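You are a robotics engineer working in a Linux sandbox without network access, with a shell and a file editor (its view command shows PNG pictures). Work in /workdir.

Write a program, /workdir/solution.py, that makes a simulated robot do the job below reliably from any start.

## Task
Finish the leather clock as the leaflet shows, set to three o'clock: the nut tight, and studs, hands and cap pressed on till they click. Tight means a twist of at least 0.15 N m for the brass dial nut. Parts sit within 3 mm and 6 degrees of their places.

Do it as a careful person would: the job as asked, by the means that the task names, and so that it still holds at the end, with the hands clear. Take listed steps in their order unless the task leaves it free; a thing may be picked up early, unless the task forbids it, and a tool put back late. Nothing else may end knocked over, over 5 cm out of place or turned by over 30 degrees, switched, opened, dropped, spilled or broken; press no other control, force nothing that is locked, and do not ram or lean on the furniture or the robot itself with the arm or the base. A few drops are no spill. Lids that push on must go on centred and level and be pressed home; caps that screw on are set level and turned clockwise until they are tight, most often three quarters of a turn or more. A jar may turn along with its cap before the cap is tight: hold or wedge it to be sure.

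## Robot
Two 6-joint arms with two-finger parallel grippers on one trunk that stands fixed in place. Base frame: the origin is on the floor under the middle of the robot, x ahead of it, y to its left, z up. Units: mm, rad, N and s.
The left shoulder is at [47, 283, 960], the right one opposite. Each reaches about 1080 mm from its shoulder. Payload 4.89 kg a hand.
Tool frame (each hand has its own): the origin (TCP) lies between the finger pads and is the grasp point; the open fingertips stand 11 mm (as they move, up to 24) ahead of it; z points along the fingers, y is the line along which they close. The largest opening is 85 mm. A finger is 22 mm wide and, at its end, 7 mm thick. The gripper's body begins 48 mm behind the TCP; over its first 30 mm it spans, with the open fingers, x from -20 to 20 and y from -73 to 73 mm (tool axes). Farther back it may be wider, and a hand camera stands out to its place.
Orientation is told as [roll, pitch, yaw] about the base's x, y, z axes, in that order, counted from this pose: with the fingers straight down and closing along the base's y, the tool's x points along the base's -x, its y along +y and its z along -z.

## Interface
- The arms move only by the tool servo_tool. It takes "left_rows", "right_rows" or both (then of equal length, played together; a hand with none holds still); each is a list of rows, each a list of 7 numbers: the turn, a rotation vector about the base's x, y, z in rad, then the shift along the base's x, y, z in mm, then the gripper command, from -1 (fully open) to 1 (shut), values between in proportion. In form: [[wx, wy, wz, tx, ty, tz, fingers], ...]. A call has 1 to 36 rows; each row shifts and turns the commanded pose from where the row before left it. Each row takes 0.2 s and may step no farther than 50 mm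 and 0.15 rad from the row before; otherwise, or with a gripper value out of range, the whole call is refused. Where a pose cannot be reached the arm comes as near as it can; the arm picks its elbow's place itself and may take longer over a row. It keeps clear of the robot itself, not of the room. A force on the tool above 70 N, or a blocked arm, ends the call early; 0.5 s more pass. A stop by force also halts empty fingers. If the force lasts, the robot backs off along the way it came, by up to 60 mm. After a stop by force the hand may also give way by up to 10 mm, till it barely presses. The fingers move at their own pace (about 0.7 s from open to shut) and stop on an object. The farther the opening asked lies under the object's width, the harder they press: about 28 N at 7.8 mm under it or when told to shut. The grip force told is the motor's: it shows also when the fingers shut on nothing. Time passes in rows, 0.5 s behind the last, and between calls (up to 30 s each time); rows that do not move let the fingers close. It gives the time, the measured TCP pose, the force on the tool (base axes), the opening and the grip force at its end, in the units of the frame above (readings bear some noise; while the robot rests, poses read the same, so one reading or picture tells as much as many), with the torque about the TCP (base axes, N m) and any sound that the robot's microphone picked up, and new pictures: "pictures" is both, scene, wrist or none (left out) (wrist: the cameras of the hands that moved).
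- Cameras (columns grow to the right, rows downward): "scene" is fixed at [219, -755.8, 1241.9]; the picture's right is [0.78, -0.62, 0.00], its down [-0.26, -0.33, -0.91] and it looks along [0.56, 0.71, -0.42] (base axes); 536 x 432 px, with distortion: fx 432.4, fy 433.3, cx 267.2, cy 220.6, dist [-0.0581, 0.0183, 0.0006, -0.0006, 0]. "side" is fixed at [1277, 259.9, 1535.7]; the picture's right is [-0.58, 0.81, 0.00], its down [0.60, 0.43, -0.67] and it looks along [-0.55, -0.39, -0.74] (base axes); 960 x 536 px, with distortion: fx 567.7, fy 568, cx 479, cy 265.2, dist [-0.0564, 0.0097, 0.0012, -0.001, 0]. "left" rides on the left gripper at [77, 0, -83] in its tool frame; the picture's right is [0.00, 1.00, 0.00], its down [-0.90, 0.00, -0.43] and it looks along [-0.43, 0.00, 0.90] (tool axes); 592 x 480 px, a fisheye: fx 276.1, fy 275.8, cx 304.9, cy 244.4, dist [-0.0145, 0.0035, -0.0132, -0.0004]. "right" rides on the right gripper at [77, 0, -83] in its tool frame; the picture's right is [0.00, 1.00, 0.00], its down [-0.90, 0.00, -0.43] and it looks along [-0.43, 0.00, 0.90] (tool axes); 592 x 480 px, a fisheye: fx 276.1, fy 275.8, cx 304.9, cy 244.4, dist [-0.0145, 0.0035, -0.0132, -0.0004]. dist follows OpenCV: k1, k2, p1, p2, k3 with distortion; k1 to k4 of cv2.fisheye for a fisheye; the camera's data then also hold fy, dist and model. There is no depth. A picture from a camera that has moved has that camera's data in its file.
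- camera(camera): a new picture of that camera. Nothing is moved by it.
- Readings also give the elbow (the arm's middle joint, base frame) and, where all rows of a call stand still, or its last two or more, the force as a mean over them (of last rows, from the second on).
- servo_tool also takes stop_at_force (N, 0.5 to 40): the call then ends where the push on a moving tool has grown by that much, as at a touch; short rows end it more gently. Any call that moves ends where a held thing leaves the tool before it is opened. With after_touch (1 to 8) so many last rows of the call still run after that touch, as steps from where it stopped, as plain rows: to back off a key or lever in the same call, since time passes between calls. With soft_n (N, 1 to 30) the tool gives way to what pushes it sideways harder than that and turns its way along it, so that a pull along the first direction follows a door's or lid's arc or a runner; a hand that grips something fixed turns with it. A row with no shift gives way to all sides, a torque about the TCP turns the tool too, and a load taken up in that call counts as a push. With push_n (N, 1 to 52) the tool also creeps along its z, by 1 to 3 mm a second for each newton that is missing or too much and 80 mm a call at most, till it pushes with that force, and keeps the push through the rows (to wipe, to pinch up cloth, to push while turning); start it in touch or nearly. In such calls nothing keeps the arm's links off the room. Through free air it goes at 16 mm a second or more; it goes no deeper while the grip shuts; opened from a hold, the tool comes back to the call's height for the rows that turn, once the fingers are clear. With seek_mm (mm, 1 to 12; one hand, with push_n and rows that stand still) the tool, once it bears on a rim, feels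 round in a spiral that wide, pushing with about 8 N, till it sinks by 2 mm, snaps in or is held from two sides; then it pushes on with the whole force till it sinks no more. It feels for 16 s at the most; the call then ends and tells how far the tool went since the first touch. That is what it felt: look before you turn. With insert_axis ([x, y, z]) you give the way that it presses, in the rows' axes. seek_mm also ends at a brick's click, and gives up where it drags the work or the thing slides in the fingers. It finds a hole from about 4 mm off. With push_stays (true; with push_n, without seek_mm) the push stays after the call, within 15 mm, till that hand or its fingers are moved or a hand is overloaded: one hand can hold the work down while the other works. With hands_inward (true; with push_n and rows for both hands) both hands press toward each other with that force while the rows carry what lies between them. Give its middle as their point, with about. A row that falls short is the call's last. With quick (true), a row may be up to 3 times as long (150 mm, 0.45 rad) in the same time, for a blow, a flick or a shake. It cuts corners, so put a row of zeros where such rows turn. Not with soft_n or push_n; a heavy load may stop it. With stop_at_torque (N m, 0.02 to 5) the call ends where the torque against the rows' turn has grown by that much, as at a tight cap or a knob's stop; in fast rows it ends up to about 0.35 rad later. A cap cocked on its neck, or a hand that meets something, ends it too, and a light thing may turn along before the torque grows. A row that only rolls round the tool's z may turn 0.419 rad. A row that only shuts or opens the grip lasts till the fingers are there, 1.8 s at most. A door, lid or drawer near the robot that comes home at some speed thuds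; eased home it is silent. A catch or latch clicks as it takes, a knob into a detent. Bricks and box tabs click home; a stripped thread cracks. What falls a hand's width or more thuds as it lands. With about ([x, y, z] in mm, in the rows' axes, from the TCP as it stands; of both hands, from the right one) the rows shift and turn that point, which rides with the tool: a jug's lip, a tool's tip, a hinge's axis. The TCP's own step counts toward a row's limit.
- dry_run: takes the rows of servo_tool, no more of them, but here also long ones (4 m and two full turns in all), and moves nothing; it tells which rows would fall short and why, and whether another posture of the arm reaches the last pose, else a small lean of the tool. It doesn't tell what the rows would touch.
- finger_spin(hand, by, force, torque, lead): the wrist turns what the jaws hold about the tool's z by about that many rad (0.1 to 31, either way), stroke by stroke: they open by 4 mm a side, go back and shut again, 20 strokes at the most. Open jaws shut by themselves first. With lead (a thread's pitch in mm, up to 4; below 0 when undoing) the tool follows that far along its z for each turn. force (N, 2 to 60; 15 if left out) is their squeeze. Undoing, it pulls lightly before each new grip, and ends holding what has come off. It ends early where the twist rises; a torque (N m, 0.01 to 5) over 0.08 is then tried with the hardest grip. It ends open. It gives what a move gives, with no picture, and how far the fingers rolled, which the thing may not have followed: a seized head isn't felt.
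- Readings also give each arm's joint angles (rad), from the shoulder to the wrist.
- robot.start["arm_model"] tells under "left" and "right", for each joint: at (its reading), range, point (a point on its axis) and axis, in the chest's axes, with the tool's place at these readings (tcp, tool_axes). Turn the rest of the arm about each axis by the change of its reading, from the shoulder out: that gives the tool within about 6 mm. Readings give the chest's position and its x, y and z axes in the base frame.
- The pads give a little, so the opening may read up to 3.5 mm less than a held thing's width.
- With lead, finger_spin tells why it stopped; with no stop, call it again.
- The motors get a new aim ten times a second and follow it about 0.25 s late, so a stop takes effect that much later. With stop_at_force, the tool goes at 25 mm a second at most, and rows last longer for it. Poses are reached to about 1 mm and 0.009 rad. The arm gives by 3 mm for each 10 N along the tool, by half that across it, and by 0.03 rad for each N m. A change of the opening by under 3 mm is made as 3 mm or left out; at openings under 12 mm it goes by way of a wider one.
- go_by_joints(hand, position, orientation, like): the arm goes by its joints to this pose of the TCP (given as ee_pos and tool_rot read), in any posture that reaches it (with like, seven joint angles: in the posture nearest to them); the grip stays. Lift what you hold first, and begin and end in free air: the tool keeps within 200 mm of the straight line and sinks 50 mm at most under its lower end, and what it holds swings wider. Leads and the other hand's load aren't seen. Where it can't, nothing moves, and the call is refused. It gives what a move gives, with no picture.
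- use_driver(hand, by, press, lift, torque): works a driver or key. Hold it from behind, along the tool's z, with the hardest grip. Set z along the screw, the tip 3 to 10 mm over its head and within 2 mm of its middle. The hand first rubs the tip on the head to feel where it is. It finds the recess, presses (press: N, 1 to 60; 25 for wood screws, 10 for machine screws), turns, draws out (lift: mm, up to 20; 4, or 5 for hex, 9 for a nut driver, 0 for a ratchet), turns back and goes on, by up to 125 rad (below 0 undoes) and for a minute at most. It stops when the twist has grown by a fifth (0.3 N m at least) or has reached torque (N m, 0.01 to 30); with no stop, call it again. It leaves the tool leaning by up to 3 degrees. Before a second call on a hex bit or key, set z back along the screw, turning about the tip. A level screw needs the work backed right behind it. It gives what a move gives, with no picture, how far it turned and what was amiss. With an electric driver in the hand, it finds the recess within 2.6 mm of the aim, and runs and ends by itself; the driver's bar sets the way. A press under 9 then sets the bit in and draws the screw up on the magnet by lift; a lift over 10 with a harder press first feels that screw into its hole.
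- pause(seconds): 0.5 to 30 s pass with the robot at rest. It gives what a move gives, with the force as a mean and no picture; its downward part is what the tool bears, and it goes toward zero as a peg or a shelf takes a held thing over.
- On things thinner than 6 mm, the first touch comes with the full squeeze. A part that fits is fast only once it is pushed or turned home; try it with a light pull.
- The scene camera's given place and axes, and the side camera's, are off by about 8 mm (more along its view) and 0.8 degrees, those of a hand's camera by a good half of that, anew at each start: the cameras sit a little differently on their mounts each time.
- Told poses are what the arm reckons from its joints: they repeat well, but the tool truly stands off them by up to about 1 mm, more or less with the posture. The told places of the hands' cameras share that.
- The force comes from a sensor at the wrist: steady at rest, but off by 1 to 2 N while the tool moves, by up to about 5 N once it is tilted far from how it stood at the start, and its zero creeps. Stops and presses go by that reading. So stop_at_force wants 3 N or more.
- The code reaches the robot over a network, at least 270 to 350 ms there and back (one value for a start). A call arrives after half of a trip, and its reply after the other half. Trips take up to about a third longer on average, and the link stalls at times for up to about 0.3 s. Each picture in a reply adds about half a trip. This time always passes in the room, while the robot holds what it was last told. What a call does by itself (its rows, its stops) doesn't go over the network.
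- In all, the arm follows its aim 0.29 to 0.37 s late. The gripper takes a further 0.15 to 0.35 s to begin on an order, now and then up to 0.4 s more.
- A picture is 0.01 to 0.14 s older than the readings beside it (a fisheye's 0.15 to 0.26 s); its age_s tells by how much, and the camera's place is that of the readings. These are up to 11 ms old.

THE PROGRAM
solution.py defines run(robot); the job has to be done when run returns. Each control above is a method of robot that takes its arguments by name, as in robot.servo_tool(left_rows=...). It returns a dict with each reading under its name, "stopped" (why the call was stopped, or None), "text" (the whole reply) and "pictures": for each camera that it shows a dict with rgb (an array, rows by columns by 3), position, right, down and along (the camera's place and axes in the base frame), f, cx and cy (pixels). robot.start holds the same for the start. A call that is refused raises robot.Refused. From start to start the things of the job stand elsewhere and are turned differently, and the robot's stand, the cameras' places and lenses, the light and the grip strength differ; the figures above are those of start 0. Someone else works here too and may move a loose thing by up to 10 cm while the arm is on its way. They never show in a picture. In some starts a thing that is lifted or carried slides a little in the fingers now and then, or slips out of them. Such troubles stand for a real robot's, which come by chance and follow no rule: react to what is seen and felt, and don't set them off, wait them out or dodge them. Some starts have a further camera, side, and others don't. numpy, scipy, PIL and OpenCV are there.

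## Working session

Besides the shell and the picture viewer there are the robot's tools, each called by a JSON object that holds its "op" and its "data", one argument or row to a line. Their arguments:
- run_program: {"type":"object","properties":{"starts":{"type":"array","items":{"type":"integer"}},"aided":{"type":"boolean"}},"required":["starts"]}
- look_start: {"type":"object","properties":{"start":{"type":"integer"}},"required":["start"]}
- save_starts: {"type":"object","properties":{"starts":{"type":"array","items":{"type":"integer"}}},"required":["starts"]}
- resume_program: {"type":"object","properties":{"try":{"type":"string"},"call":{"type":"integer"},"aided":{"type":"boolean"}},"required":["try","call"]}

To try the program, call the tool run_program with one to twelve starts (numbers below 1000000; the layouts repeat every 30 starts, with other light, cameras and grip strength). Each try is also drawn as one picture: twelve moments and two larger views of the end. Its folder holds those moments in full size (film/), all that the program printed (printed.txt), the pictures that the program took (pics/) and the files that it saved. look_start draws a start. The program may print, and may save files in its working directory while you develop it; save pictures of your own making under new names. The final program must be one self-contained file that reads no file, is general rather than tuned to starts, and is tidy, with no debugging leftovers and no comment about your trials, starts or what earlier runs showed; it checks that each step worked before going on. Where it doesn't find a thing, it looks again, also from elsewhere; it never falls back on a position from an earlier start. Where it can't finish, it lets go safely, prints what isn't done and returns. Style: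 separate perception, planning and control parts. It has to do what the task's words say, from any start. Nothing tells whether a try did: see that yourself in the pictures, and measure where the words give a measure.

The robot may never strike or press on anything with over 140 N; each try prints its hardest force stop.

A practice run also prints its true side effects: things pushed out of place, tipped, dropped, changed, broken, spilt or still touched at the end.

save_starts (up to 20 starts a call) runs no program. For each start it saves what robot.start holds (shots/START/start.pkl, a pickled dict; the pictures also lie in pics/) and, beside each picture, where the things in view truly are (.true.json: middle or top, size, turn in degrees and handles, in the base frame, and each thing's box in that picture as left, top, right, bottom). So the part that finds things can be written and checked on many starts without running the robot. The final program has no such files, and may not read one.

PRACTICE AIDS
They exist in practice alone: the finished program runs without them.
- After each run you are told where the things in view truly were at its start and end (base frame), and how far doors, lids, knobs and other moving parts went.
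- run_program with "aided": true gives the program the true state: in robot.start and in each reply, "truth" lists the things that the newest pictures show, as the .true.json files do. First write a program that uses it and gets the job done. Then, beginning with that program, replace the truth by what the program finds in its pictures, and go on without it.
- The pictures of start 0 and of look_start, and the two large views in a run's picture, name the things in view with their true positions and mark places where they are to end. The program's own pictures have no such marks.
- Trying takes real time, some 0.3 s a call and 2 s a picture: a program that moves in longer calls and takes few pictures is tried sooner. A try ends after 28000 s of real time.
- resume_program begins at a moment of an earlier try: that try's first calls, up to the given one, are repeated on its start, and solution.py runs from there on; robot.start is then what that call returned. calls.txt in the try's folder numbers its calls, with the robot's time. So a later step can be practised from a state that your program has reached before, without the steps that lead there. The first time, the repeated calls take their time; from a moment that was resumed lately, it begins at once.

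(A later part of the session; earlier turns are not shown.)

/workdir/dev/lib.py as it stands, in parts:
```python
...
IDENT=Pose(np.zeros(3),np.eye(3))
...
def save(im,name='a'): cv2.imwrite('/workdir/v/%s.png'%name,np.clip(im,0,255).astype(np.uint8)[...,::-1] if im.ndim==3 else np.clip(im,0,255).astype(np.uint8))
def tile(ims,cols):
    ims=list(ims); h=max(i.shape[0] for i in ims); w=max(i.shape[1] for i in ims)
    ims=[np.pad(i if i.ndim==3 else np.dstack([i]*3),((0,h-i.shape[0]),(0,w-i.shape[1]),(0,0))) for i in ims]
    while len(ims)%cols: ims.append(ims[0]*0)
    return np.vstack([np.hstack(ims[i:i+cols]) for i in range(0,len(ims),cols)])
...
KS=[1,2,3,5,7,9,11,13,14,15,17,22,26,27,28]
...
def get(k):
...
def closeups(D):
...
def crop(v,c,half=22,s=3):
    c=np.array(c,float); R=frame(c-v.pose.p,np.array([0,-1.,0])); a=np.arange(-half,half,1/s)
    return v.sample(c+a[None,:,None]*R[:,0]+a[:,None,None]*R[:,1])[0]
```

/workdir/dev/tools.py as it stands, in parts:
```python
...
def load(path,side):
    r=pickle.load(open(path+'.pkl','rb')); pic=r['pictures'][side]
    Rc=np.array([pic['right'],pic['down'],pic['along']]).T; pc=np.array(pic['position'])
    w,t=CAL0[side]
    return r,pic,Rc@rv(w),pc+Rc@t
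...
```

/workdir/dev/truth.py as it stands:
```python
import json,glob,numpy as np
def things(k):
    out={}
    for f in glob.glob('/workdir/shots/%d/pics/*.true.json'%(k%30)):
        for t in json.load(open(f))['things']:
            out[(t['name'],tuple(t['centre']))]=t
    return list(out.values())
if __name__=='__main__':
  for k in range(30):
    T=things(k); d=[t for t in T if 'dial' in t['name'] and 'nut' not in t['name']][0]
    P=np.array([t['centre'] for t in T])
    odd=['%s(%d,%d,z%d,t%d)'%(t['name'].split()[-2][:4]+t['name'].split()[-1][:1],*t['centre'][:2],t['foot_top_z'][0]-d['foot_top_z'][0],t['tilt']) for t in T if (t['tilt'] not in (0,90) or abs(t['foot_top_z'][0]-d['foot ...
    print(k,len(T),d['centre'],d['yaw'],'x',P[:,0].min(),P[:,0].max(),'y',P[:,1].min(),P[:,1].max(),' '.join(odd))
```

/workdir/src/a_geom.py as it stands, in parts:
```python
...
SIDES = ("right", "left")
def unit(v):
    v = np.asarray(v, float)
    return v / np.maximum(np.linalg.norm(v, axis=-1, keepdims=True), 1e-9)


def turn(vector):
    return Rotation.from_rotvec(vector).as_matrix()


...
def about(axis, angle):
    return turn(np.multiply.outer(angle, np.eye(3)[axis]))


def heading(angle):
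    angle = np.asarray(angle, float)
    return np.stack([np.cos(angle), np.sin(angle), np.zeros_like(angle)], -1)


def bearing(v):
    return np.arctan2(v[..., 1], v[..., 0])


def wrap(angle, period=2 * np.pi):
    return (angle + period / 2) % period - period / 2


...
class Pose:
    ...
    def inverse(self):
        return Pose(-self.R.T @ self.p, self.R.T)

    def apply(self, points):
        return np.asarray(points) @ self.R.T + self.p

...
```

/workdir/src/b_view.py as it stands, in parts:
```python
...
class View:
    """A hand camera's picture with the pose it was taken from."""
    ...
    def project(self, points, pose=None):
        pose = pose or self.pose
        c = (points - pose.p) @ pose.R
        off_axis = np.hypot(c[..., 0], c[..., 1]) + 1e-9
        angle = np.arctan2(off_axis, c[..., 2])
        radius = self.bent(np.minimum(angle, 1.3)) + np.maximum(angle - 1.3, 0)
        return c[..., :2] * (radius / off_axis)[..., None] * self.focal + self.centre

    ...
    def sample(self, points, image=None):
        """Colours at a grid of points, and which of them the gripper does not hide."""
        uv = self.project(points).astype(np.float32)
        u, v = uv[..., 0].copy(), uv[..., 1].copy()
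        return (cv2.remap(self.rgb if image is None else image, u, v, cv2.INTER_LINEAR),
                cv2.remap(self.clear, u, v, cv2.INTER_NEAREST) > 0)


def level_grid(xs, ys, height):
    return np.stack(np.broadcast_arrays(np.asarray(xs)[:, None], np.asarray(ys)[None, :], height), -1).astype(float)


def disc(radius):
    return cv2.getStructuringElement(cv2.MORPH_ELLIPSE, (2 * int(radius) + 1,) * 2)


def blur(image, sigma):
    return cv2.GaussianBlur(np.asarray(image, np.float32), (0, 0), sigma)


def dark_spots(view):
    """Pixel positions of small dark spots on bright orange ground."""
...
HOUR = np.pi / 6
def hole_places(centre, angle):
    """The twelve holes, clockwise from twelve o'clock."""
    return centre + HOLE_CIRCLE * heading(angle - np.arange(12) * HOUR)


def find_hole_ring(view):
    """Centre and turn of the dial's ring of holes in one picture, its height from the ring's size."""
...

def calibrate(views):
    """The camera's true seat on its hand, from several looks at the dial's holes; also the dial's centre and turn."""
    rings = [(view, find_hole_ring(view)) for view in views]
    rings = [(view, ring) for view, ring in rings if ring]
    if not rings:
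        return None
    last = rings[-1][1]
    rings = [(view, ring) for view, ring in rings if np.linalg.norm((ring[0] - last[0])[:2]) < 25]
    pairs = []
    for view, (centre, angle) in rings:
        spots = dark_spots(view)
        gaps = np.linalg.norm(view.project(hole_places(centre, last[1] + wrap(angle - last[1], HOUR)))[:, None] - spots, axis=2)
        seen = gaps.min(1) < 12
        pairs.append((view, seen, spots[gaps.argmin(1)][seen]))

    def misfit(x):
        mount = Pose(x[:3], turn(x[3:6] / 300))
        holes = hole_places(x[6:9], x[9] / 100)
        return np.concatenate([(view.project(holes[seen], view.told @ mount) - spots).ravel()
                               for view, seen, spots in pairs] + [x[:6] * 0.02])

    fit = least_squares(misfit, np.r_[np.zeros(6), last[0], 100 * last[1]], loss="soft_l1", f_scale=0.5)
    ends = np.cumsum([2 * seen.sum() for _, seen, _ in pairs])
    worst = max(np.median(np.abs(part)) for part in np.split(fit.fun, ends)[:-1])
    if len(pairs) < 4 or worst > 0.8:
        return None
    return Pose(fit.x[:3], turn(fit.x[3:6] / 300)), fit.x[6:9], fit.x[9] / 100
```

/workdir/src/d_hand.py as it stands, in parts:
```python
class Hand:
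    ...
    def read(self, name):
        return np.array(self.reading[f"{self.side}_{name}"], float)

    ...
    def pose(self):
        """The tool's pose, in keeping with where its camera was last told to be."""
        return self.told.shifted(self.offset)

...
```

View /workdir/v/a.png

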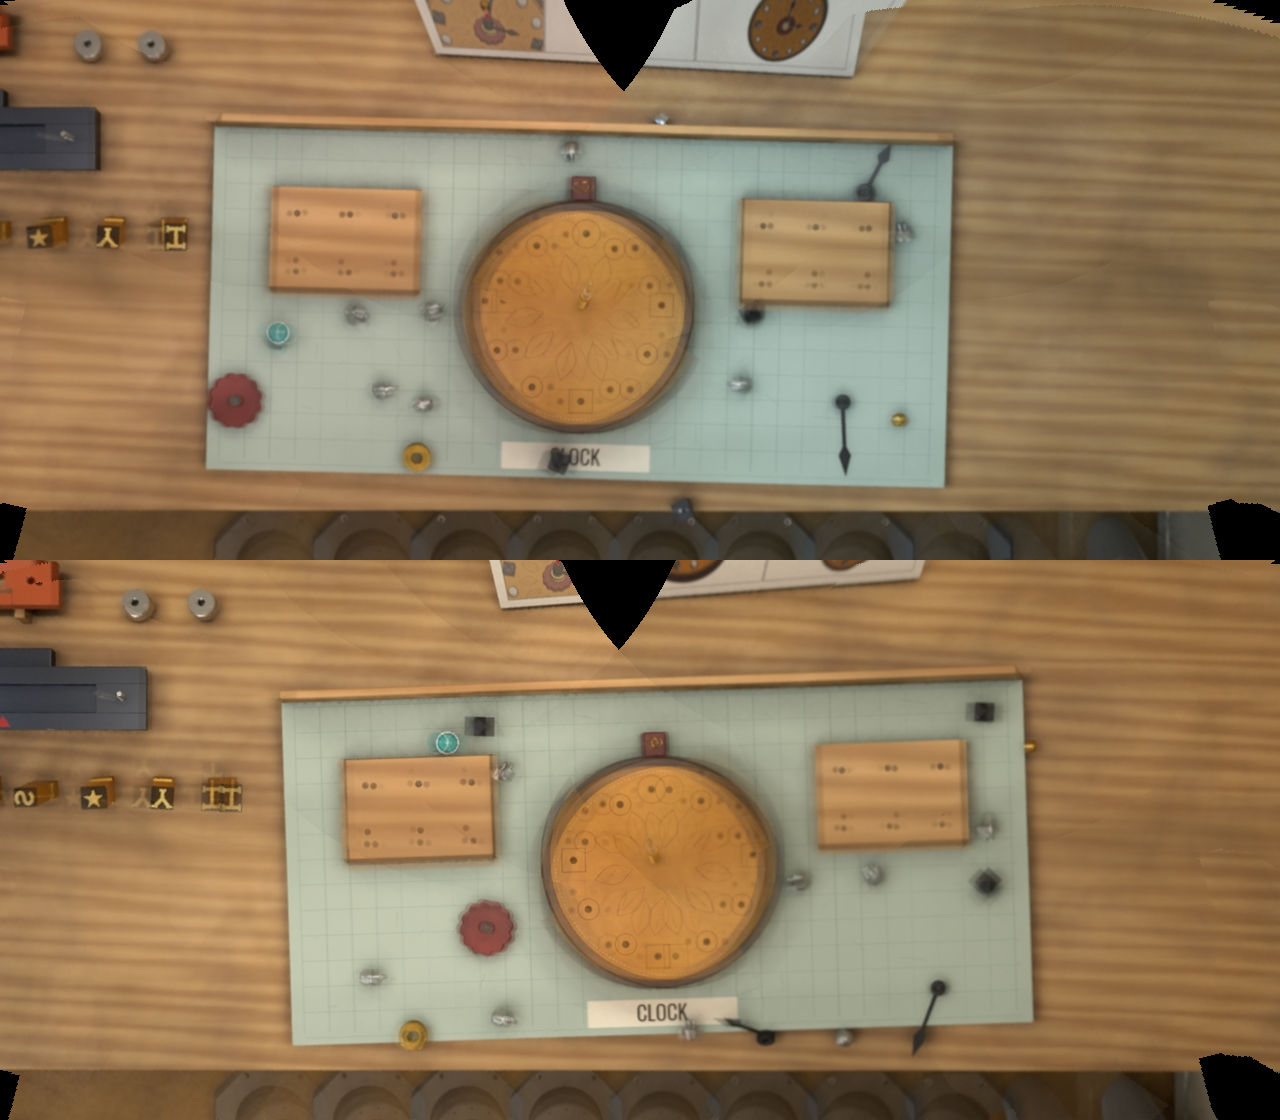

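```bash
cd /workdir; cat > /tmp/x.py <<'E'
exec(open('/workdir/dev/lib.py').read())
def warmth(v):
    l=np.log(v.rgb+6); return l[...,0]-l[...,2]
def fit_mat(D,level):
    xs,ys=np.arange(520.,1120),np.arange(-680.,600)
    G=level_grid(xs,ys,level); st=[]
    for side in SIDES:
        L=[]
        for v in [d['view'] for d in D if d['tag']=='survey' and d['side']==side]:
            s,ok=v.sample(G,warmth(v)); d=v.pose.p-G
            ok&=d[...,2]>.6*np.linalg.norm(d,axis=-1); L.append((s,ok))
        a=np.concatenate([s[ok] for s,ok in L]); g=np.percentile(a,15); w=np.median(a[a>g+.4])
        st+=[np.where(ok,(s-g)/(w-g),9) for s,ok in L]
    s=np.min(st,0); 
    g=(s<.35).astype(np.uint8); g=cv2.morphologyEx(g,cv2.MORPH_OPEN,disc(5))
    n,lab,stt,_=cv2.connectedComponentsWithStats(g); m=(lab==1+stt[1:,4].argmax()).astype(np.uint8)
    pts=np.argwhere(m).astype(np.float32); (cx,cy),(w,h),a=cv2.minAreaRect(pts)
    a=wrap(np.radians(a),np.pi/2); c=np.array([cx+xs[0],cy+ys[0],level])
    for it in range(3):
        P=Pose(c,about(2,a)); us,vs=np.arange(-210.,210,.5)+.25,np.arange(-410.,410,.5)+.25
        W=P.apply(level_grid(us,vs,0)); im=cv2.remap(np.clip((.6-s)/.3,0,1).astype(np.float32),(W[...,1]-ys[0]).astype(np.float32),(W[...,0]-xs[0]).astype(np.float32),1)
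        fr=-150-im[us<-150].sum(0)*.5; k=np.abs(vs)<350
        sl=np.median((fr[k][700:]-fr[k][:700])/350); a-=sl
    f=np.median(fr[k]); b=np.median((150+im[us>=150].sum(0)*.5)[k]); k2=np.abs(us)<150
    r=np.median((-350-im[:,vs<-350].sum(1)*.5)[k2]); l=np.median((350+im[:,vs>=350].sum(1)*.5)[k2])
    P=Pose(P.apply([f,(r+l)/2,0]),about(2,a))
    return P,b-f,l-r,s,xs,ys
import pickle
out={}
for k in KS:
    D,cal=get(k)
    P,dx,dy,s,xs,ys=fit_mat(D,743.5); out[k]=P
    us,vs_=np.arange(150.,320,.5)+.25,np.arange(-340.,340,.5)+.25; W=P.apply(level_grid(us,vs_,0)); im=cv2.remap(np.clip((s-.3)/.3,0,1).astype(np.float32),(W[...,1]-ys[0]).astype(np.float32),(W[...,0]-xs[0]).astype(np.float32),1)
    B=[]
    for sg in (-1,1):
        a=im[:,(sg*vs_>190)&(sg*vs_<280)]; b=im[(us>200)&(us<270)]
        B+=[235-np.median(a[us<235].sum(0))/2,235+np.median(a[us>=235].sum(0))/2,235-np.median(b[:,(sg*vs_<235)&(sg*vs_>145)].sum(1))/2,235+np.median(b[:,sg*vs_>=235].sum(1))/2]
    print(k,P.p,np.degrees(bearing(P.R[:,0])).round(2),round(dx,1),round(dy,1),np.array(B).round(1))
pickle.dump({k:(P.p,P.R) for k,P in out.items()},open('/tmp/mats.pkl','wb'))
E
python /tmp/x.py
```

```text
1 [ 644.31 -124.61  743.5 ] -2.01 345.5 741.3 [191.3 277.3 180.9 308.4 182.1 288.  161.9 307.1]
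2 [634.22 -69.87 743.5 ] 0.05 357.0 755.8 [202.3 287.7 182.2 299.  181.  284.  173.6 315.5]
3 [614.2  -69.58 743.5 ] 4.55 356.1 744.8 [182.5 286.1 166.8 314.7 205.4 308.2 157.7 305.1]
5 [603.32 -20.74 743.5 ] -2.8 356.5 741.7 [204.4 308.2 157.7 305.4 183.4 286.5 163.9 311.8]
7 [625.98  68.83 743.5 ] -1.71 347.8 743.7 [191.2 294.9 158.3 307.5 180.3 285.  164.8 312. ]
9 [618.87   8.6  743.5 ] -0.66 349.8 743.3 [190.1 292.4 162.  309.3 185.8 289.3 162.5 309.3]
11 [643.46 -31.46 743.5 ] -1.76 345.1 743.1 [181.9 286.3 162.  310.2 184.4 288.5 160.1 307.5]
13 [622.56 -41.83 743.5 ] -0.03 346.9 741.5 [184.5 288.6 161.6 309.6 183.1 286.8 160.8 307.2]
14 [ 626.7  -121.07  743.5 ] -3.63 347.1 742.8 [188.3 291.9 159.9 307.3 179.5 284.5 163.2 308.9]
15 [636.39 -29.99 743.5 ] -0.78 346.2 741.6 [181.4 286.2 162.  310.5 184.6 289.6 159.6 305.9]
17 [634.56 -36.37 743.5 ] 0.22 344.2 741.4 [181.7 285.9 162.1 309.2 181.8 286.1 161.1 308.4]
22 [ 638.91 -150.44  743.5 ] 0.98 346.2 741.8 [182.5 287.1 162.1 309.8 184.4 288.3 163.1 307.2]
26 [611.89  32.27 743.5 ] -4.07 354.3 741.6 [201.6 305.2 158.1 304.3 180.3 284.6 165.5 312.3]
27 [615.26 -40.67 743.5 ] -2.19 354.6 748.6 [200.  302.8 158.8 308.9 181.5 286.1 167.6 314.7]
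28 [620.98 -50.79 743.5 ] 1.69 346.2 741.3 [183.9 287.2 161.9 309.8 182.8 287.6 160.6 308.2]
```

```bash
cd /workdir; cat > /tmp/x.py <<'E'
exec(open('/workdir/dev/lib.py').read())
from scipy.optimize import minimize
def warmth(v):
    l=np.log(v.rgb+6); return l[...,0]-l[...,2]
def fit_mat(D,level):
    xs,ys=np.arange(520.,1120),np.arange(-680.,600)
    G=level_grid(xs,ys,level); st=[]
    for side in SIDES:
        L=[]
        for v in [d['view'] for d in D if d['tag']=='survey' and d['side']==side]:
            s,ok=v.sample(G,warmth(v)); d=v.pose.p-G
            ok&=d[...,2]>.6*np.linalg.norm(d,axis=-1); L.append((s,ok))
        a=np.concatenate([s[ok] for s,ok in L]); g=np.percentile(a,15); w=np.median(a[a>g+.4])
        st+=[np.where(ok,(s-g)/(w-g),np.nan) for s,ok in L]
    s=np.clip(np.nan_to_num(np.nanmedian(st,0),nan=1),0,1).astype(np.float32)
    g=(s<.35).astype(np.uint8); g=cv2.morphologyEx(g,cv2.MORPH_OPEN,disc(5))
    n,lab,stt,_=cv2.connectedComponentsWithStats(g); m=(lab==1+stt[1:,4].argmax()).astype(np.uint8)
    pts=np.argwhere(m).astype(np.float32); (cx,cy),(w,h),a=cv2.minAreaRect(pts)
    a=wrap(np.radians(a),np.pi/2); c=np.array([cx+xs[0],cy+ys[0],level])
    t=np.linspace(-1,1,100)
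    def score(x,S):
        P=Pose([x[0],x[1],level],about(2,x[2]/300)); tot=0
        for o,sg in ((2,1),(-2,-1)):
            E=np.vstack([np.c_[0*t-o,360*t,0*t],np.c_[170+160*t,x[3]+o+0*t,0*t],np.c_[170+160*t,-x[3]-o+0*t,0*t]])
            W=P.apply(E); from scipy.ndimage import map_coordinates
            tot+=sg*map_coordinates(S,[W[:,0]-xs[0],W[:,1]-ys[0]],order=1).mean()
        return -tot
    x=np.r_[(c-171*heading(a))[:2],a*300,370]
    for sg in (4,1):
        x=minimize(score,x,args=(blur(s,sg),),method='Nelder-Mead',options=dict(initial_simplex=x+np.vstack([np.zeros(4),2*np.eye(4)]),xatol=.05,fatol=1e-4)).x
    return Pose([x[0],x[1],level],about(2,x[2]/300)),x[3],c,a
import pickle,warnings; warnings.simplefilter('ignore')
out={}
for k in KS:
    D,cal=get(k)
    P,hw,c,a=fit_mat(D,743.5); out[k]=P
    print(k,P.p,np.degrees(bearing(P.R[:,0])).round(2),round(hw,2),P.inverse().apply(c),np.degrees(a).round(2))
pickle.dump({k:(P.p,P.R) for k,P in out.items()},open('/tmp/mats.pkl','wb'))
E
python /tmp/x.py
```

```text
1 [ 645.4  -124.55  743.5 ] -2.06 369.88 [171.28   0.14   0.  ] -2.01
2 [637.16 -70.34 743.5 ] 0.94 374.37 [174.55   1.84   0.  ] 0.99
3 [626.05 -62.5  743.5 ] 1.82 371.24 [163.82   0.17   0.  ] 1.77
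5 [615.47 -28.01 743.5 ] -0.19 369.98 [171.62  -0.19   0.  ] -0.23
7 [630.7   66.59 743.5 ] -0.53 370.65 [171.28  -0.55   0.  ] -0.51
9 [625.    7.  743.5] 0.0 371.0 [172.    0.5   0. ] 0.0
11 [644.6  -31.48 743.5 ] -1.89 370.37 [171.84   0.13   0.  ] -1.88
13 [625.26 -42.76 743.5 ] 0.17 369.82 [171.17   0.36   0.  ] 0.33
14 [ 629.81 -123.4   743.5 ] -2.62 369.59 [171.76  -3.32   0.  ] -2.6
15 [638.59 -29.92 743.5 ] -1.05 369.73 [170.41   0.17   0.  ] -1.25
17 [635.28 -35.89 743.5 ] 0.11 370.42 [172.72   0.06   0.  ] 0.0
22 [ 641.3 -150.1  743.5] 0.87 370.39 [166.56   0.08   0.  ] 0.66
26 [621.41  25.39 743.5 ] -1.48 370.05 [171.81   0.2    0.  ] -1.48
27 [625.  -45.5 743.5] 0.0 372.5 [167.36  -2.71   0.  ] -0.18
28 [623.4  -50.51 743.5 ] 1.61 370.1 [171.88   0.01   0.  ] 1.49
```

```bash
cd /workdir; cat > /tmp/y.py <<'E'
exec(open('/workdir/dev/lib.py').read())
M={k:Pose(*v) for k,v in pickle.load(open('/tmp/mats.pkl','rb')).items()}
V=[]
for k in (1,5,11,13,17,28):
    D,cal=get(k); V+=[(M[k],d['view']) for d in D if d['tag'] in('survey','close','cal')]
def avg(us,vs,z):
    num=0;den=1e-9; sq=0
    for P,v in V:
        G=P.apply(level_grid(us,vs,z)); d=v.pose.p-G[len(us)//2,len(vs)//2]
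        if d[2]<.6*np.linalg.norm(d): continue
        c,ok=v.sample(G); num=num+c*ok[...,None]; den=den+ok
    return num/den[...,None]
ims=[]
for z in (0,8,12,16,20,24):
    im=avg(np.arange(375.,165,-.5),np.arange(-140.,-390,-1),z); 
    ims.append(im); g=im[...,0]; print(z,np.abs(cv2.Laplacian(blur(g,1),cv2.CV_32F))[200:360,35:160].max(),np.abs(np.diff(g[:100,50:200].mean(1))).max())
save(tile(ims,6)*1.3)
E
python /tmp/y.py
```

```text
0 3.2342834 4.423156685032424
8 6.7861023 3.8760954576129336
12 26.309715 4.649302306354571
16 10.487503 5.3570859137909395
20 3.9449615 7.0862462601331515
24 4.28273 12.178238852242146
```

View /workdir/v/a.png

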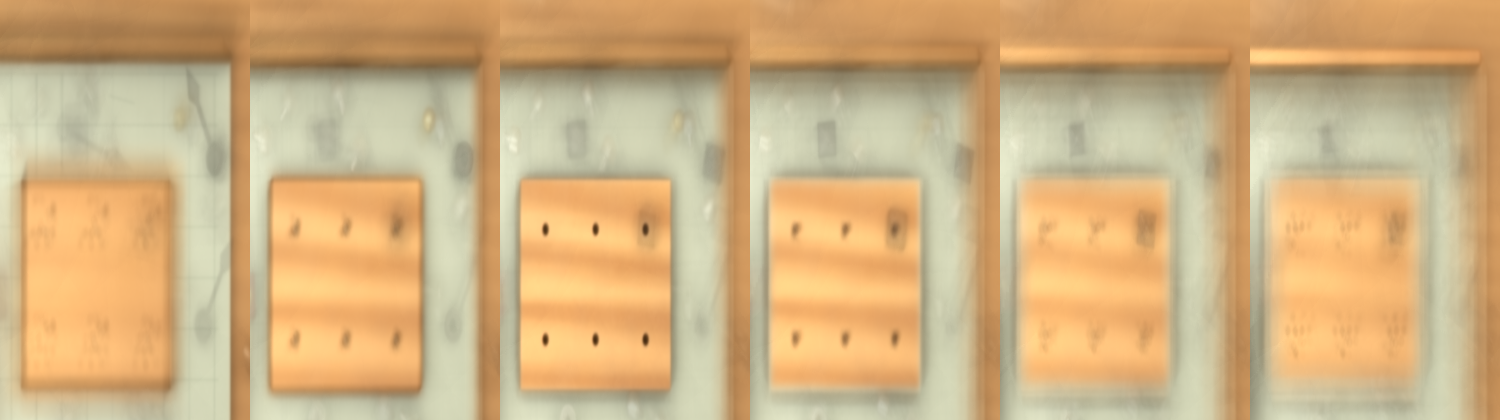

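```bash
cd /workdir; cat > /tmp/y.py <<'E'
exec(open('/workdir/dev/lib.py').read())
M={k:Pose(*v) for k,v in pickle.load(open('/tmp/mats.pkl','rb')).items()}
V=[];W=[]
for k in (1,5,11,13,17,28):
    D,cal=get(k); V+=[(M[k],d['view']) for d in D if d['tag'] in('survey','close','cal')]
    t=[t for t in things(k) if t['name']=='leather clock dial'][0]
    for s in SIDES:
        c,a=cal[s][1:]; a=np.radians(t['yaw']+90)+wrap(a-np.radians(t['yaw']+90),HOUR)
        W+=[(Pose([*c[:2],743.5],about(2,a)),d['view']) for d in D if d['tag'] in('survey','cal') and d['side']==s]
    print(k,M[k].inverse().apply(c),np.degrees(a-bearing(M[k].R[:,0])))
def avg(us,vs,z,V=V,G0=None):
    num=0;den=1e-9; sq=0
    for P,v in V:
        G=P.apply(level_grid(us,vs,z)); d=v.pose.p-G[len(us)//2,len(vs)//2]
        if d[2]<.6*np.linalg.norm(d): continue
        c,ok=v.sample(G); num=num+c*ok[...,None]; den=den+ok
    return num/den[...,None]
us=np.arange(335.,360,.5)
for z in (0,22,24,25,26,28,30):
    g=avg(us,np.arange(-200.,-300,-1),z)[...,0].mean(1); d=np.diff(g); print(z,us[d.argmax()]+.25,d.max().round(1),us[d.argmin()]+.25,d.min().round(1))
for z in (11,12,13):
  for sg in (1,-1):
    g=avg(np.arange(190.,275,.5),sg*np.arange(170.,300,.5),z)[...,0]; print(z,np.abs(cv2.Laplacian(blur(g,1),cv2.CV_32F)).max())
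ims=[avg(np.arange(70.,-50,-.5),np.arange(100.,-100,-.5),0)]
ims+=[avg(np.arange(150.,90,-.25),np.arange(30.,-30,-.25),z,W) for z in (0,2,4,6,8,10,26,30)]
save(np.vstack([np.pad(np.hstack(ims[:4]),((0,0),(0,80),(0,0))),np.hstack(ims[4:])])*1.3)
E
python /tmp/y.py
```

```text
1 [165.7   -0.21  30.02] 0.0697091735859045
5 [165.96  -0.52  30.43] -0.022072186303903688
11 [165.3   -0.67  29.71] -0.4470398564607562
13 [164.12  -0.27  30.73] -0.2537942683773871
17 [217.1   -8.08  29.27] -86.38219074425153
28 [207.63 -24.52  29.4 ] 97.95383899810571
0 348.25 4.2 343.25 -4.6
22 343.75 10.7 350.75 -5.8
24 343.25 13.6 350.25 -7.0
25 343.25 14.6 349.75 -7.7
26 342.75 15.4 349.75 -8.3
28 342.25 13.1 349.25 -7.9
30 341.75 10.0 348.75 -6.3
11 8.020134
11 10.301346
12 10.0364685
12 12.209793
13 11.9189
13 11.989929
```

View /workdir/v/a.png

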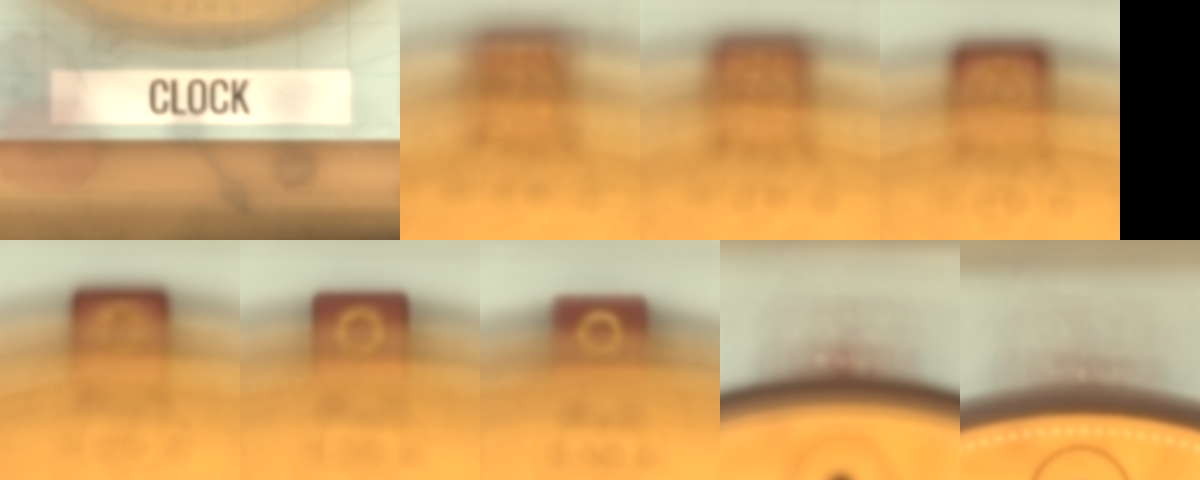

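```bash
cd /workdir; cat > /tmp/y.py <<'E'
exec(open('/workdir/dev/lib.py').read())
ims=[]
import collections
C=[]
for k in (1,2,3,5,9,11,14,15,17,26,27,28):
    D,cal=get(k)
    for t,vs in closeups(D): C.append((k,t,vs))
print(collections.Counter(t['name'] for k,t,vs in C)); print(C[0][1])
R=[c for c in C if 'round' in c[1]['name']]
sel=[c for c in R if c[1]['tilt']!=90][:12]+[c for c in R if c[1]['tilt']==90][::4][:20]
for k,t,vs in sel:
    im=np.hstack([crop(v,t['centre'],19,3) for v in vs]).copy(); cv2.putText(im,'%d t%d'%(k,t['tilt']),(2,12),0,.45,(255,0,0),1); ims.append(im)
save(tile(ims,4))
E
python /tmp/y.py
```

```text
Counter({'round silver stud': 96, 'black pyramid stud': 36, 'short hour hand': 12, 'leather rosette': 12, 'brass dial nut': 12, 'turquoise stud': 12})
{'name': 'round silver stud', 'centre': [791.0, -331.0, 752.0], 'size': [16.0, 16.0, 20.0], 'yaw': 163.0, 'tilt': 90, 'foot_top_z': [744.0, 760.0]}
```

View /workdir/v/a.png

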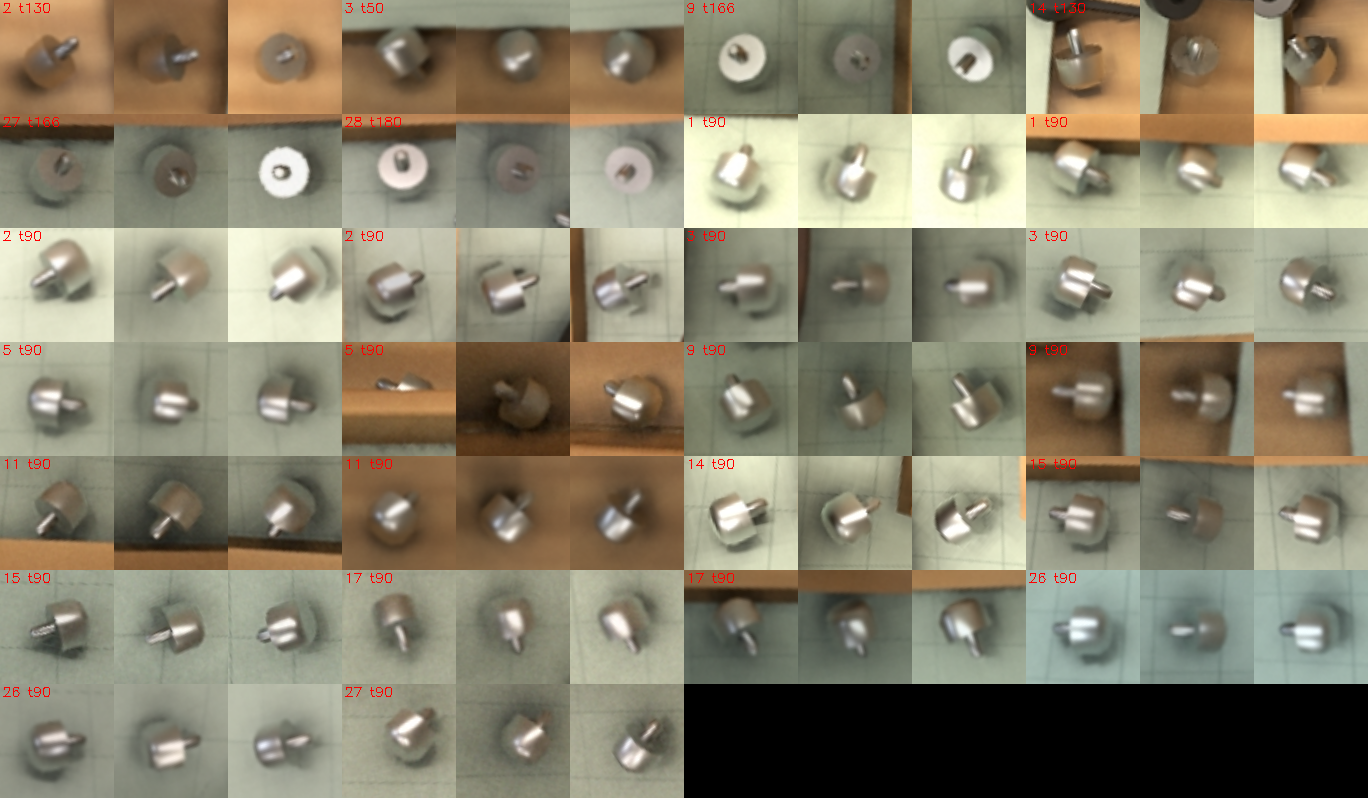

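```bash
cd /workdir; cat > /tmp/mk.py <<'E'
exec(open('/workdir/dev/lib.py').read())
os.makedirs('/tmp/c',exist_ok=True)
for k in KS:
    D,cal=get(k)
    out=[dict(tag=d['tag'],side=d['side'],pic=d['pic'],width=d['view'].width,thing=d.get('thing'),truth=d['truth']) for d in D]
    pickle.dump((out,{s:(cal[s][0].p,cal[s][0].R,cal[s][1],cal[s][2]) for s in SIDES}),open('/tmp/c/%d.pkl'%k,'wb'))
E
python /tmp/mk.py; du -sh /tmp/c; df -h /tmp | tail -1
cat > /tmp/y.py <<'E'
exec(open('/workdir/dev/lib.py').read())
M={k:Pose(*v) for k,v in pickle.load(open('/tmp/mats.pkl','rb')).items()}
ims=[];C=[]
for k in (1,2,3,5,9,11,14,15,17,26,27,28):
    D,cal=get(k)
    for t,vs in closeups(D):
        if 'round' in t['name']: C.append((k,t,vs))
R=C
sel=[c for c in R if c[1]['tilt']!=90][:12]+[c for c in R if c[1]['tilt']==90][::4][:20]
def chroma(c):
    l=np.log(c+8); return np.stack([l[...,0]-l[...,1],l[...,2]-l[...,1]],-1)
for k,t,vs in sel:
    row=[]
    for v in vs:
        G=level_grid(np.arange(-60.,60,2)+t['centre'][0],np.arange(-60.,60,2)+t['centre'][1],743.5)
        G=level_grid(np.arange(600.,1000,4),np.arange(-200.,200,4)+t['centre'][1],743.5)
        c,ok=v.sample(G); ch=chroma(c); L=M[k].inverse().apply(G); mat=(L[...,0]>0)&(L[...,0]<340)&(abs(L[...,1])<370)
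        w=ch[...,0]-ch[...,1]; g=np.median(ch[ok&(w<np.percentile(w[ok],10)+.2)],0); wd=np.median(ch[ok&(w>g[0]-g[1]+.45)],0)
        e=unit(wd-g); n=np.array([-e[1],e[0]])
        x=(chroma(blur(crop(v,t['centre'],19,3),1.5))-g)@n
        row.append(128+x*700)
    print(k,g,wd)
    im=np.dstack([np.hstack(row)]*3).copy(); cv2.putText(im,'%d t%d'%(k,t['tilt']),(2,12),0,.45,(255,0,0),1); ims.append(im)
save(tile(ims,4))
E
python /tmp/y.py
```

```text
60M	/tmp/c
/dev/vda        252G  3.2G   78G   4% /
2 [-0.   -0.11] [ 0.27 -0.38]
3 [-0.03 -0.14] [ 0.27 -0.39]
9 [-0.04 -0.17] [ 0.32 -0.56]
14 [-0.01 -0.15] [ 0.27 -0.43]
27 [-0.02 -0.13] [ 0.32 -0.41]
28 [-0.02 -0.1 ] [ 0.3  -0.38]
1 [-0.   -0.17] [ 0.25 -0.47]
1 [-0.01 -0.18] [ 0.27 -0.47]
2 [-0.01 -0.12] [ 0.28 -0.43]
2 [-0.   -0.11] [ 0.32 -0.5 ]
3 [-0.03 -0.14] [ 0.3  -0.46]
3 [-0.03 -0.13] [ 0.29 -0.43]
5 [-0.01 -0.14] [ 0.28 -0.38]
5 [-0.02 -0.16] [ 0.29 -0.4 ]
9 [-0.04 -0.16] [ 0.27 -0.44]
9 [-0.04 -0.12] [ 0.25 -0.35]
11 [-0.01 -0.14] [ 0.29 -0.42]
11 [-0.03 -0.14] [ 0.26 -0.36]
14 [-0.02 -0.15] [ 0.3  -0.48]
15 [-0.02 -0.13] [ 0.28 -0.4 ]
15 [-0.04 -0.11] [ 0.24 -0.36]
17 [-0.01 -0.14] [ 0.28 -0.4 ]
17 [-0.07 -0.12] [ 0.23 -0.38]
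26 [-0.12 -0.05] [ 0.18 -0.31]
26 [-0.02 -0.1 ] [ 0.3  -0.37]
27 [ 0.   -0.14] [ 0.31 -0.42]Traceback (most recent call last):
  File "/tmp/mk.py", line 6, in <module>
    pickle.dump((out,{s:(cal[s][0].p,cal[s][0].R,cal[s][1],cal[s][2]) for s in SIDES}),open('/tmp/c/%d.pkl'%k,'wb'))
                         ~~~~~~^^^
TypeError: 'NoneType' object is not subscriptable
```

View /workdir/v/a.png

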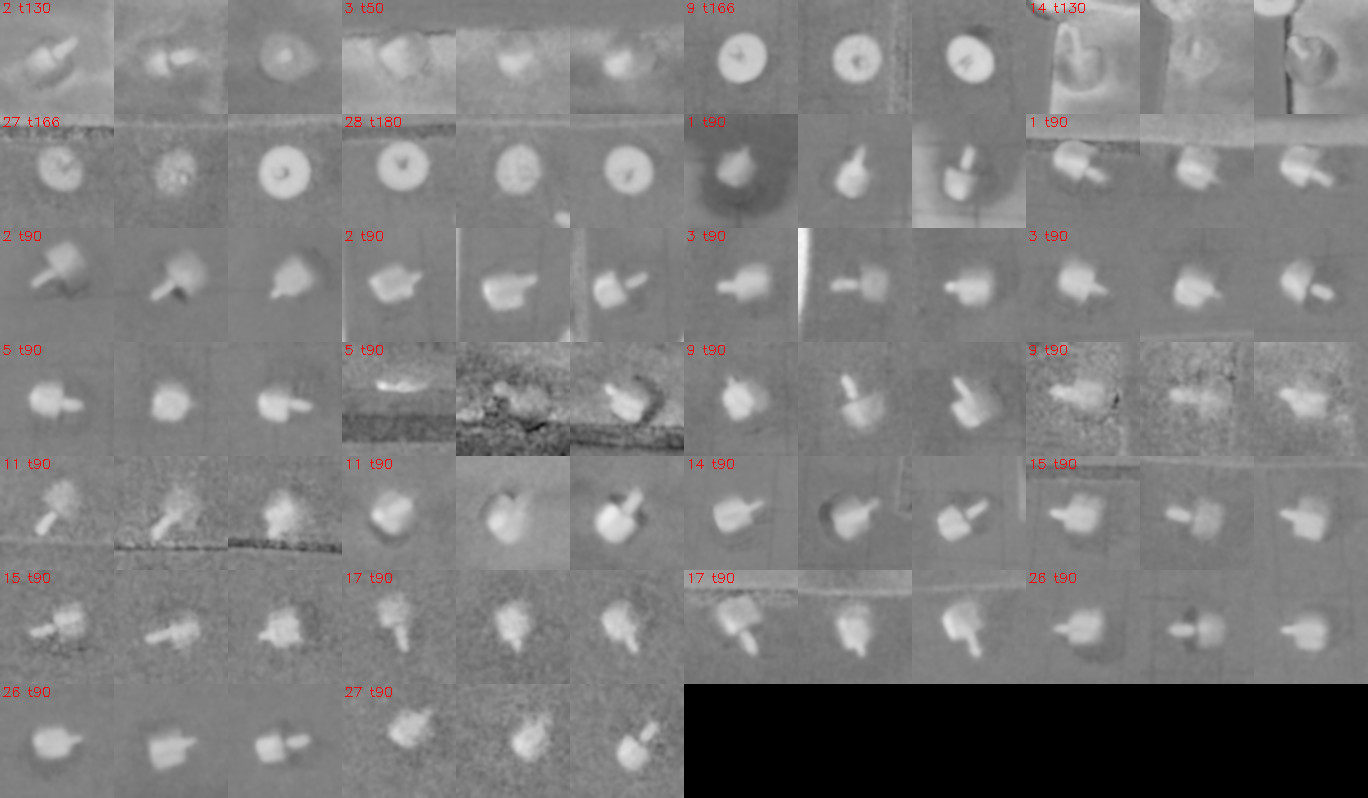

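```bash
cd /workdir; cat > /tmp/y.py <<'E'
exec(open('/workdir/dev/lib.py').read())
ims=[];C=[]
for k in (1,2,3,5,9,11,14,15,17,26,27,28):
    D,cal=get(k); print(k,[s for s in SIDES if cal[s] is None],end='')
    for t,vs in closeups(D): C.append((k,t,vs))
R=[c for c in C if 'pyramid' in c[1]['name']]
sel=[c for c in R if c[1]['tilt']!=0][:12]+[c for c in R if c[1]['tilt']==0][::3][:8]
R=[c for c in C if 'turq' in c[1]['name']]
sel+=[c for c in R if c[1]['tilt']!=0][:4]+[c for c in R if c[1]['tilt']==0][:3]
sel+=[c for c in C if 'nut' in c[1]['name']][:8]
for k,t,vs in sel:
    im=np.hstack([crop(v,t['centre'],19,3) for v in vs]).copy(); cv2.putText(im,'%d t%d'%(k,t['tilt']),(2,12),0,.45,(255,0,0),1); ims.append(im)
save(tile(ims,4))
E
python /tmp/y.py
```

```text
1 []2 ['right']3 []5 []9 []11 []14 []15 []17 []26 []27 ['right']28 []
```

View /workdir/v/a.png

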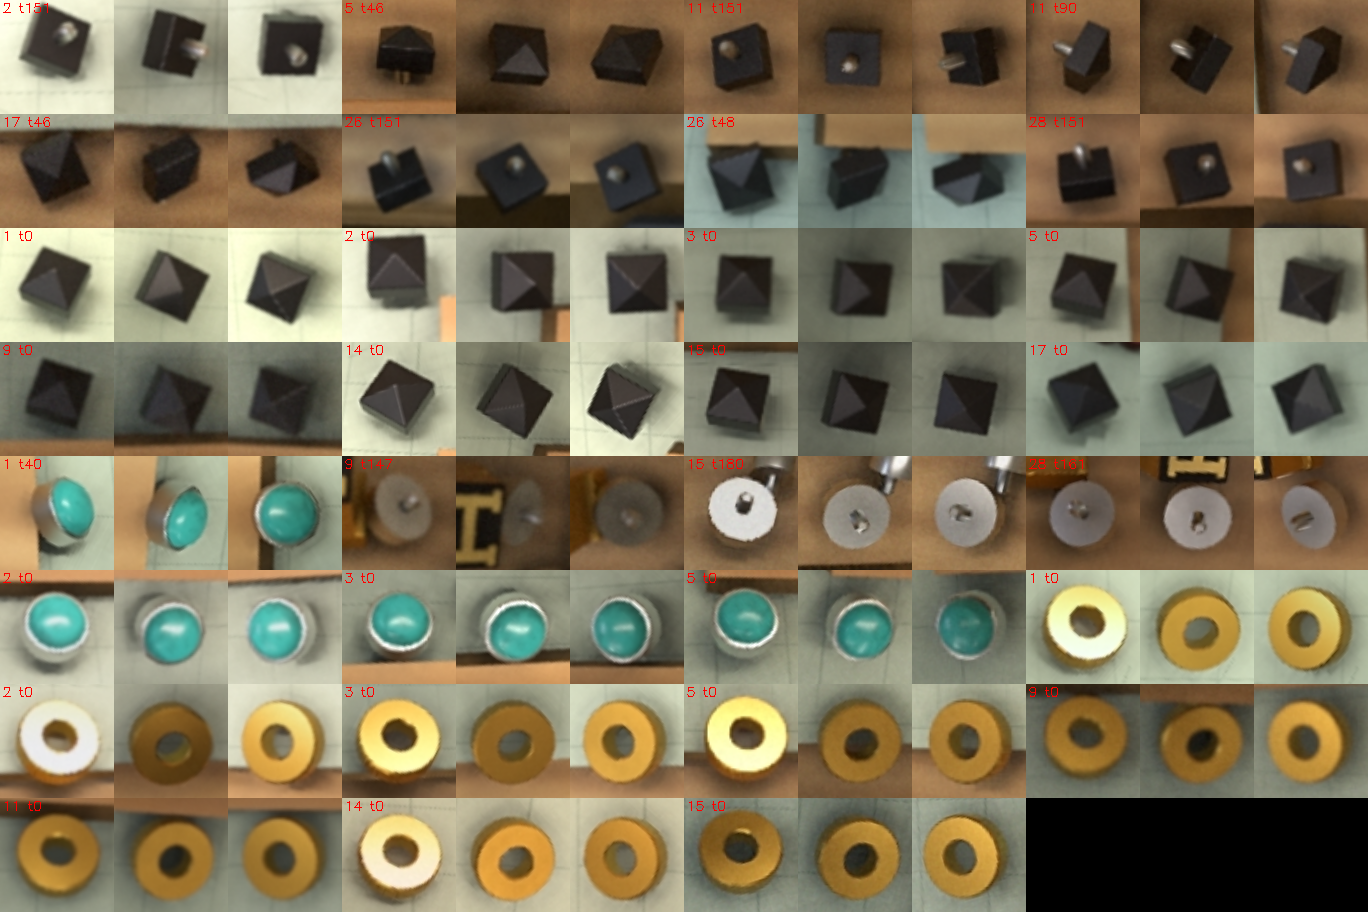

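```bash
cd /workdir; python - <<'E'
import re
s=open('src/b_view.py').read()
i=s.index('def calibrate(views)')
s=s[:i]+'''def calibrate(views, height=None):
    """The camera's true seat on its hand and the dial's height, from several looks at the dial's holes."""
    pairs, rings = [], []
    for view in views:
        ring = find_hole_ring(view)
        if ring is None:
            continue
        same = [i for i, other in enumerate(rings)
                if np.linalg.norm((ring[0] - other[0])[:2]) < 15 and abs(wrap(ring[1] - other[1], HOUR)) < 0.04]
        if not same:
            rings.append(ring)
        which = same[-1] if same else len(rings) - 1
        spots = dark_spots(view)
        places = hole_places(ring[0], rings[which][1] + wrap(ring[1] - rings[which][1], HOUR))
        gaps = np.linalg.norm(view.project(places)[:, None] - spots, axis=2)
        seen = gaps.min(1) < 12
        pairs.append((view, which, seen, spots[gaps.argmin(1)][seen]))
    if len(pairs) - len(rings) < 3:
        return None

    def misfit(x):
        mount = Pose(x[:3], turn(x[3:6] / 300))
        holes = [hole_places([a, b, height or x[6]], angle / 100) for a, b, angle in x[7:].reshape(-1, 3)]
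        return np.concatenate([(view.project(holes[which][seen], view.told @ mount) - spots).ravel()
                               for view, which, seen, spots in pairs] + [x[:6] * 0.02])

    first = np.r_[np.zeros(6), rings[0][0][2], np.ravel([[*centre[:2], 100 * angle] for centre, angle in rings])]
    fit = least_squares(misfit, first, loss="soft_l1", f_scale=0.5)
    ends = np.cumsum([2 * seen.sum() for _, _, seen, _ in pairs])
    if max(np.median(np.abs(part)) for part in np.split(fit.fun, ends)[:-1]) > 0.8:
        return None
    return Pose(fit.x[:3], turn(fit.x[3:6] / 300)), np.r_[fit.x[-3:-1], height or fit.x[6]]
'''
open('src/b_view.py','w').write(s)
E
cat > /tmp/y.py <<'E'
exec(open('/workdir/dev/lib.py').read())
for k in KS:
    f=sorted(glob.glob('/workdir/runs/*_start%d/data.pkl'%k))[-1]
    D=pickle.load(open(f,'rb')); V={s:[View(d['pic'],d['state'][s+'_width'],IDENT) for d in D if d['side']==s and d['tag'] in('cal','over')] for s in SIDES}
    c={s:calibrate(V[s]) for s in SIDES}
    print(k,[None if c[s] is None else c[s][1] for s in SIDES])
    for s in SIDES:
        if c[s] is None:
            print([ (lambda r:None if r is None else (r[0].round(0),round(np.degrees(wrap(r[1],HOUR)),1)))(find_hole_ring(v)) for v in V[s]])
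E
python /tmp/y.py
```

```text
1 [array([ 810.82, -129.78,  773.63]), array([ 810.98, -130.7 ,  773.52])]
2 [array([777.64, -52.34, 773.55]), array([775.37, -51.81, 773.42])]
3 [array([791.21, -58.05, 772.73]), array([791.86, -56.15, 773.47])]
5 [array([779.79, -28.7 , 772.74]), array([781.43, -29.07, 773.93])]
7 [array([796.26,  64.6 , 773.55]), array([795.44,  65.62, 773.31])]
9 [array([789.76,   6.61, 772.52]), array([790.42,   6.8 , 774.33])]
11 [array([810.68, -37.24, 773.17]), array([809.79, -37.6 , 773.21])]
13 [array([791.12, -42.63, 772.57]), array([789.38, -42.55, 774.23])]
14 [array([ 794.88, -130.49,  772.97]), array([ 794.94, -131.28,  773.42])]
15 [array([803.44, -32.61, 772.25]), array([804.36, -33.65, 774.74])]
17 [array([854.02, -43.76, 772.9 ]), array([852.4 , -43.55, 772.77])]
22 [array([ 805.83, -147.9 ,  773.7 ]), array([ 807.72, -147.62,  773.85])]
26 [array([786.16,  21.78, 773.03]), array([786.86,  21.05, 772.68])]
27 [array([803.4 , -72.1 , 772.31]), array([801.66, -70.88, 773.62])]
28 [array([832.68, -69.66, 772.93]), array([831.64, -69.17, 772.9 ])]
```

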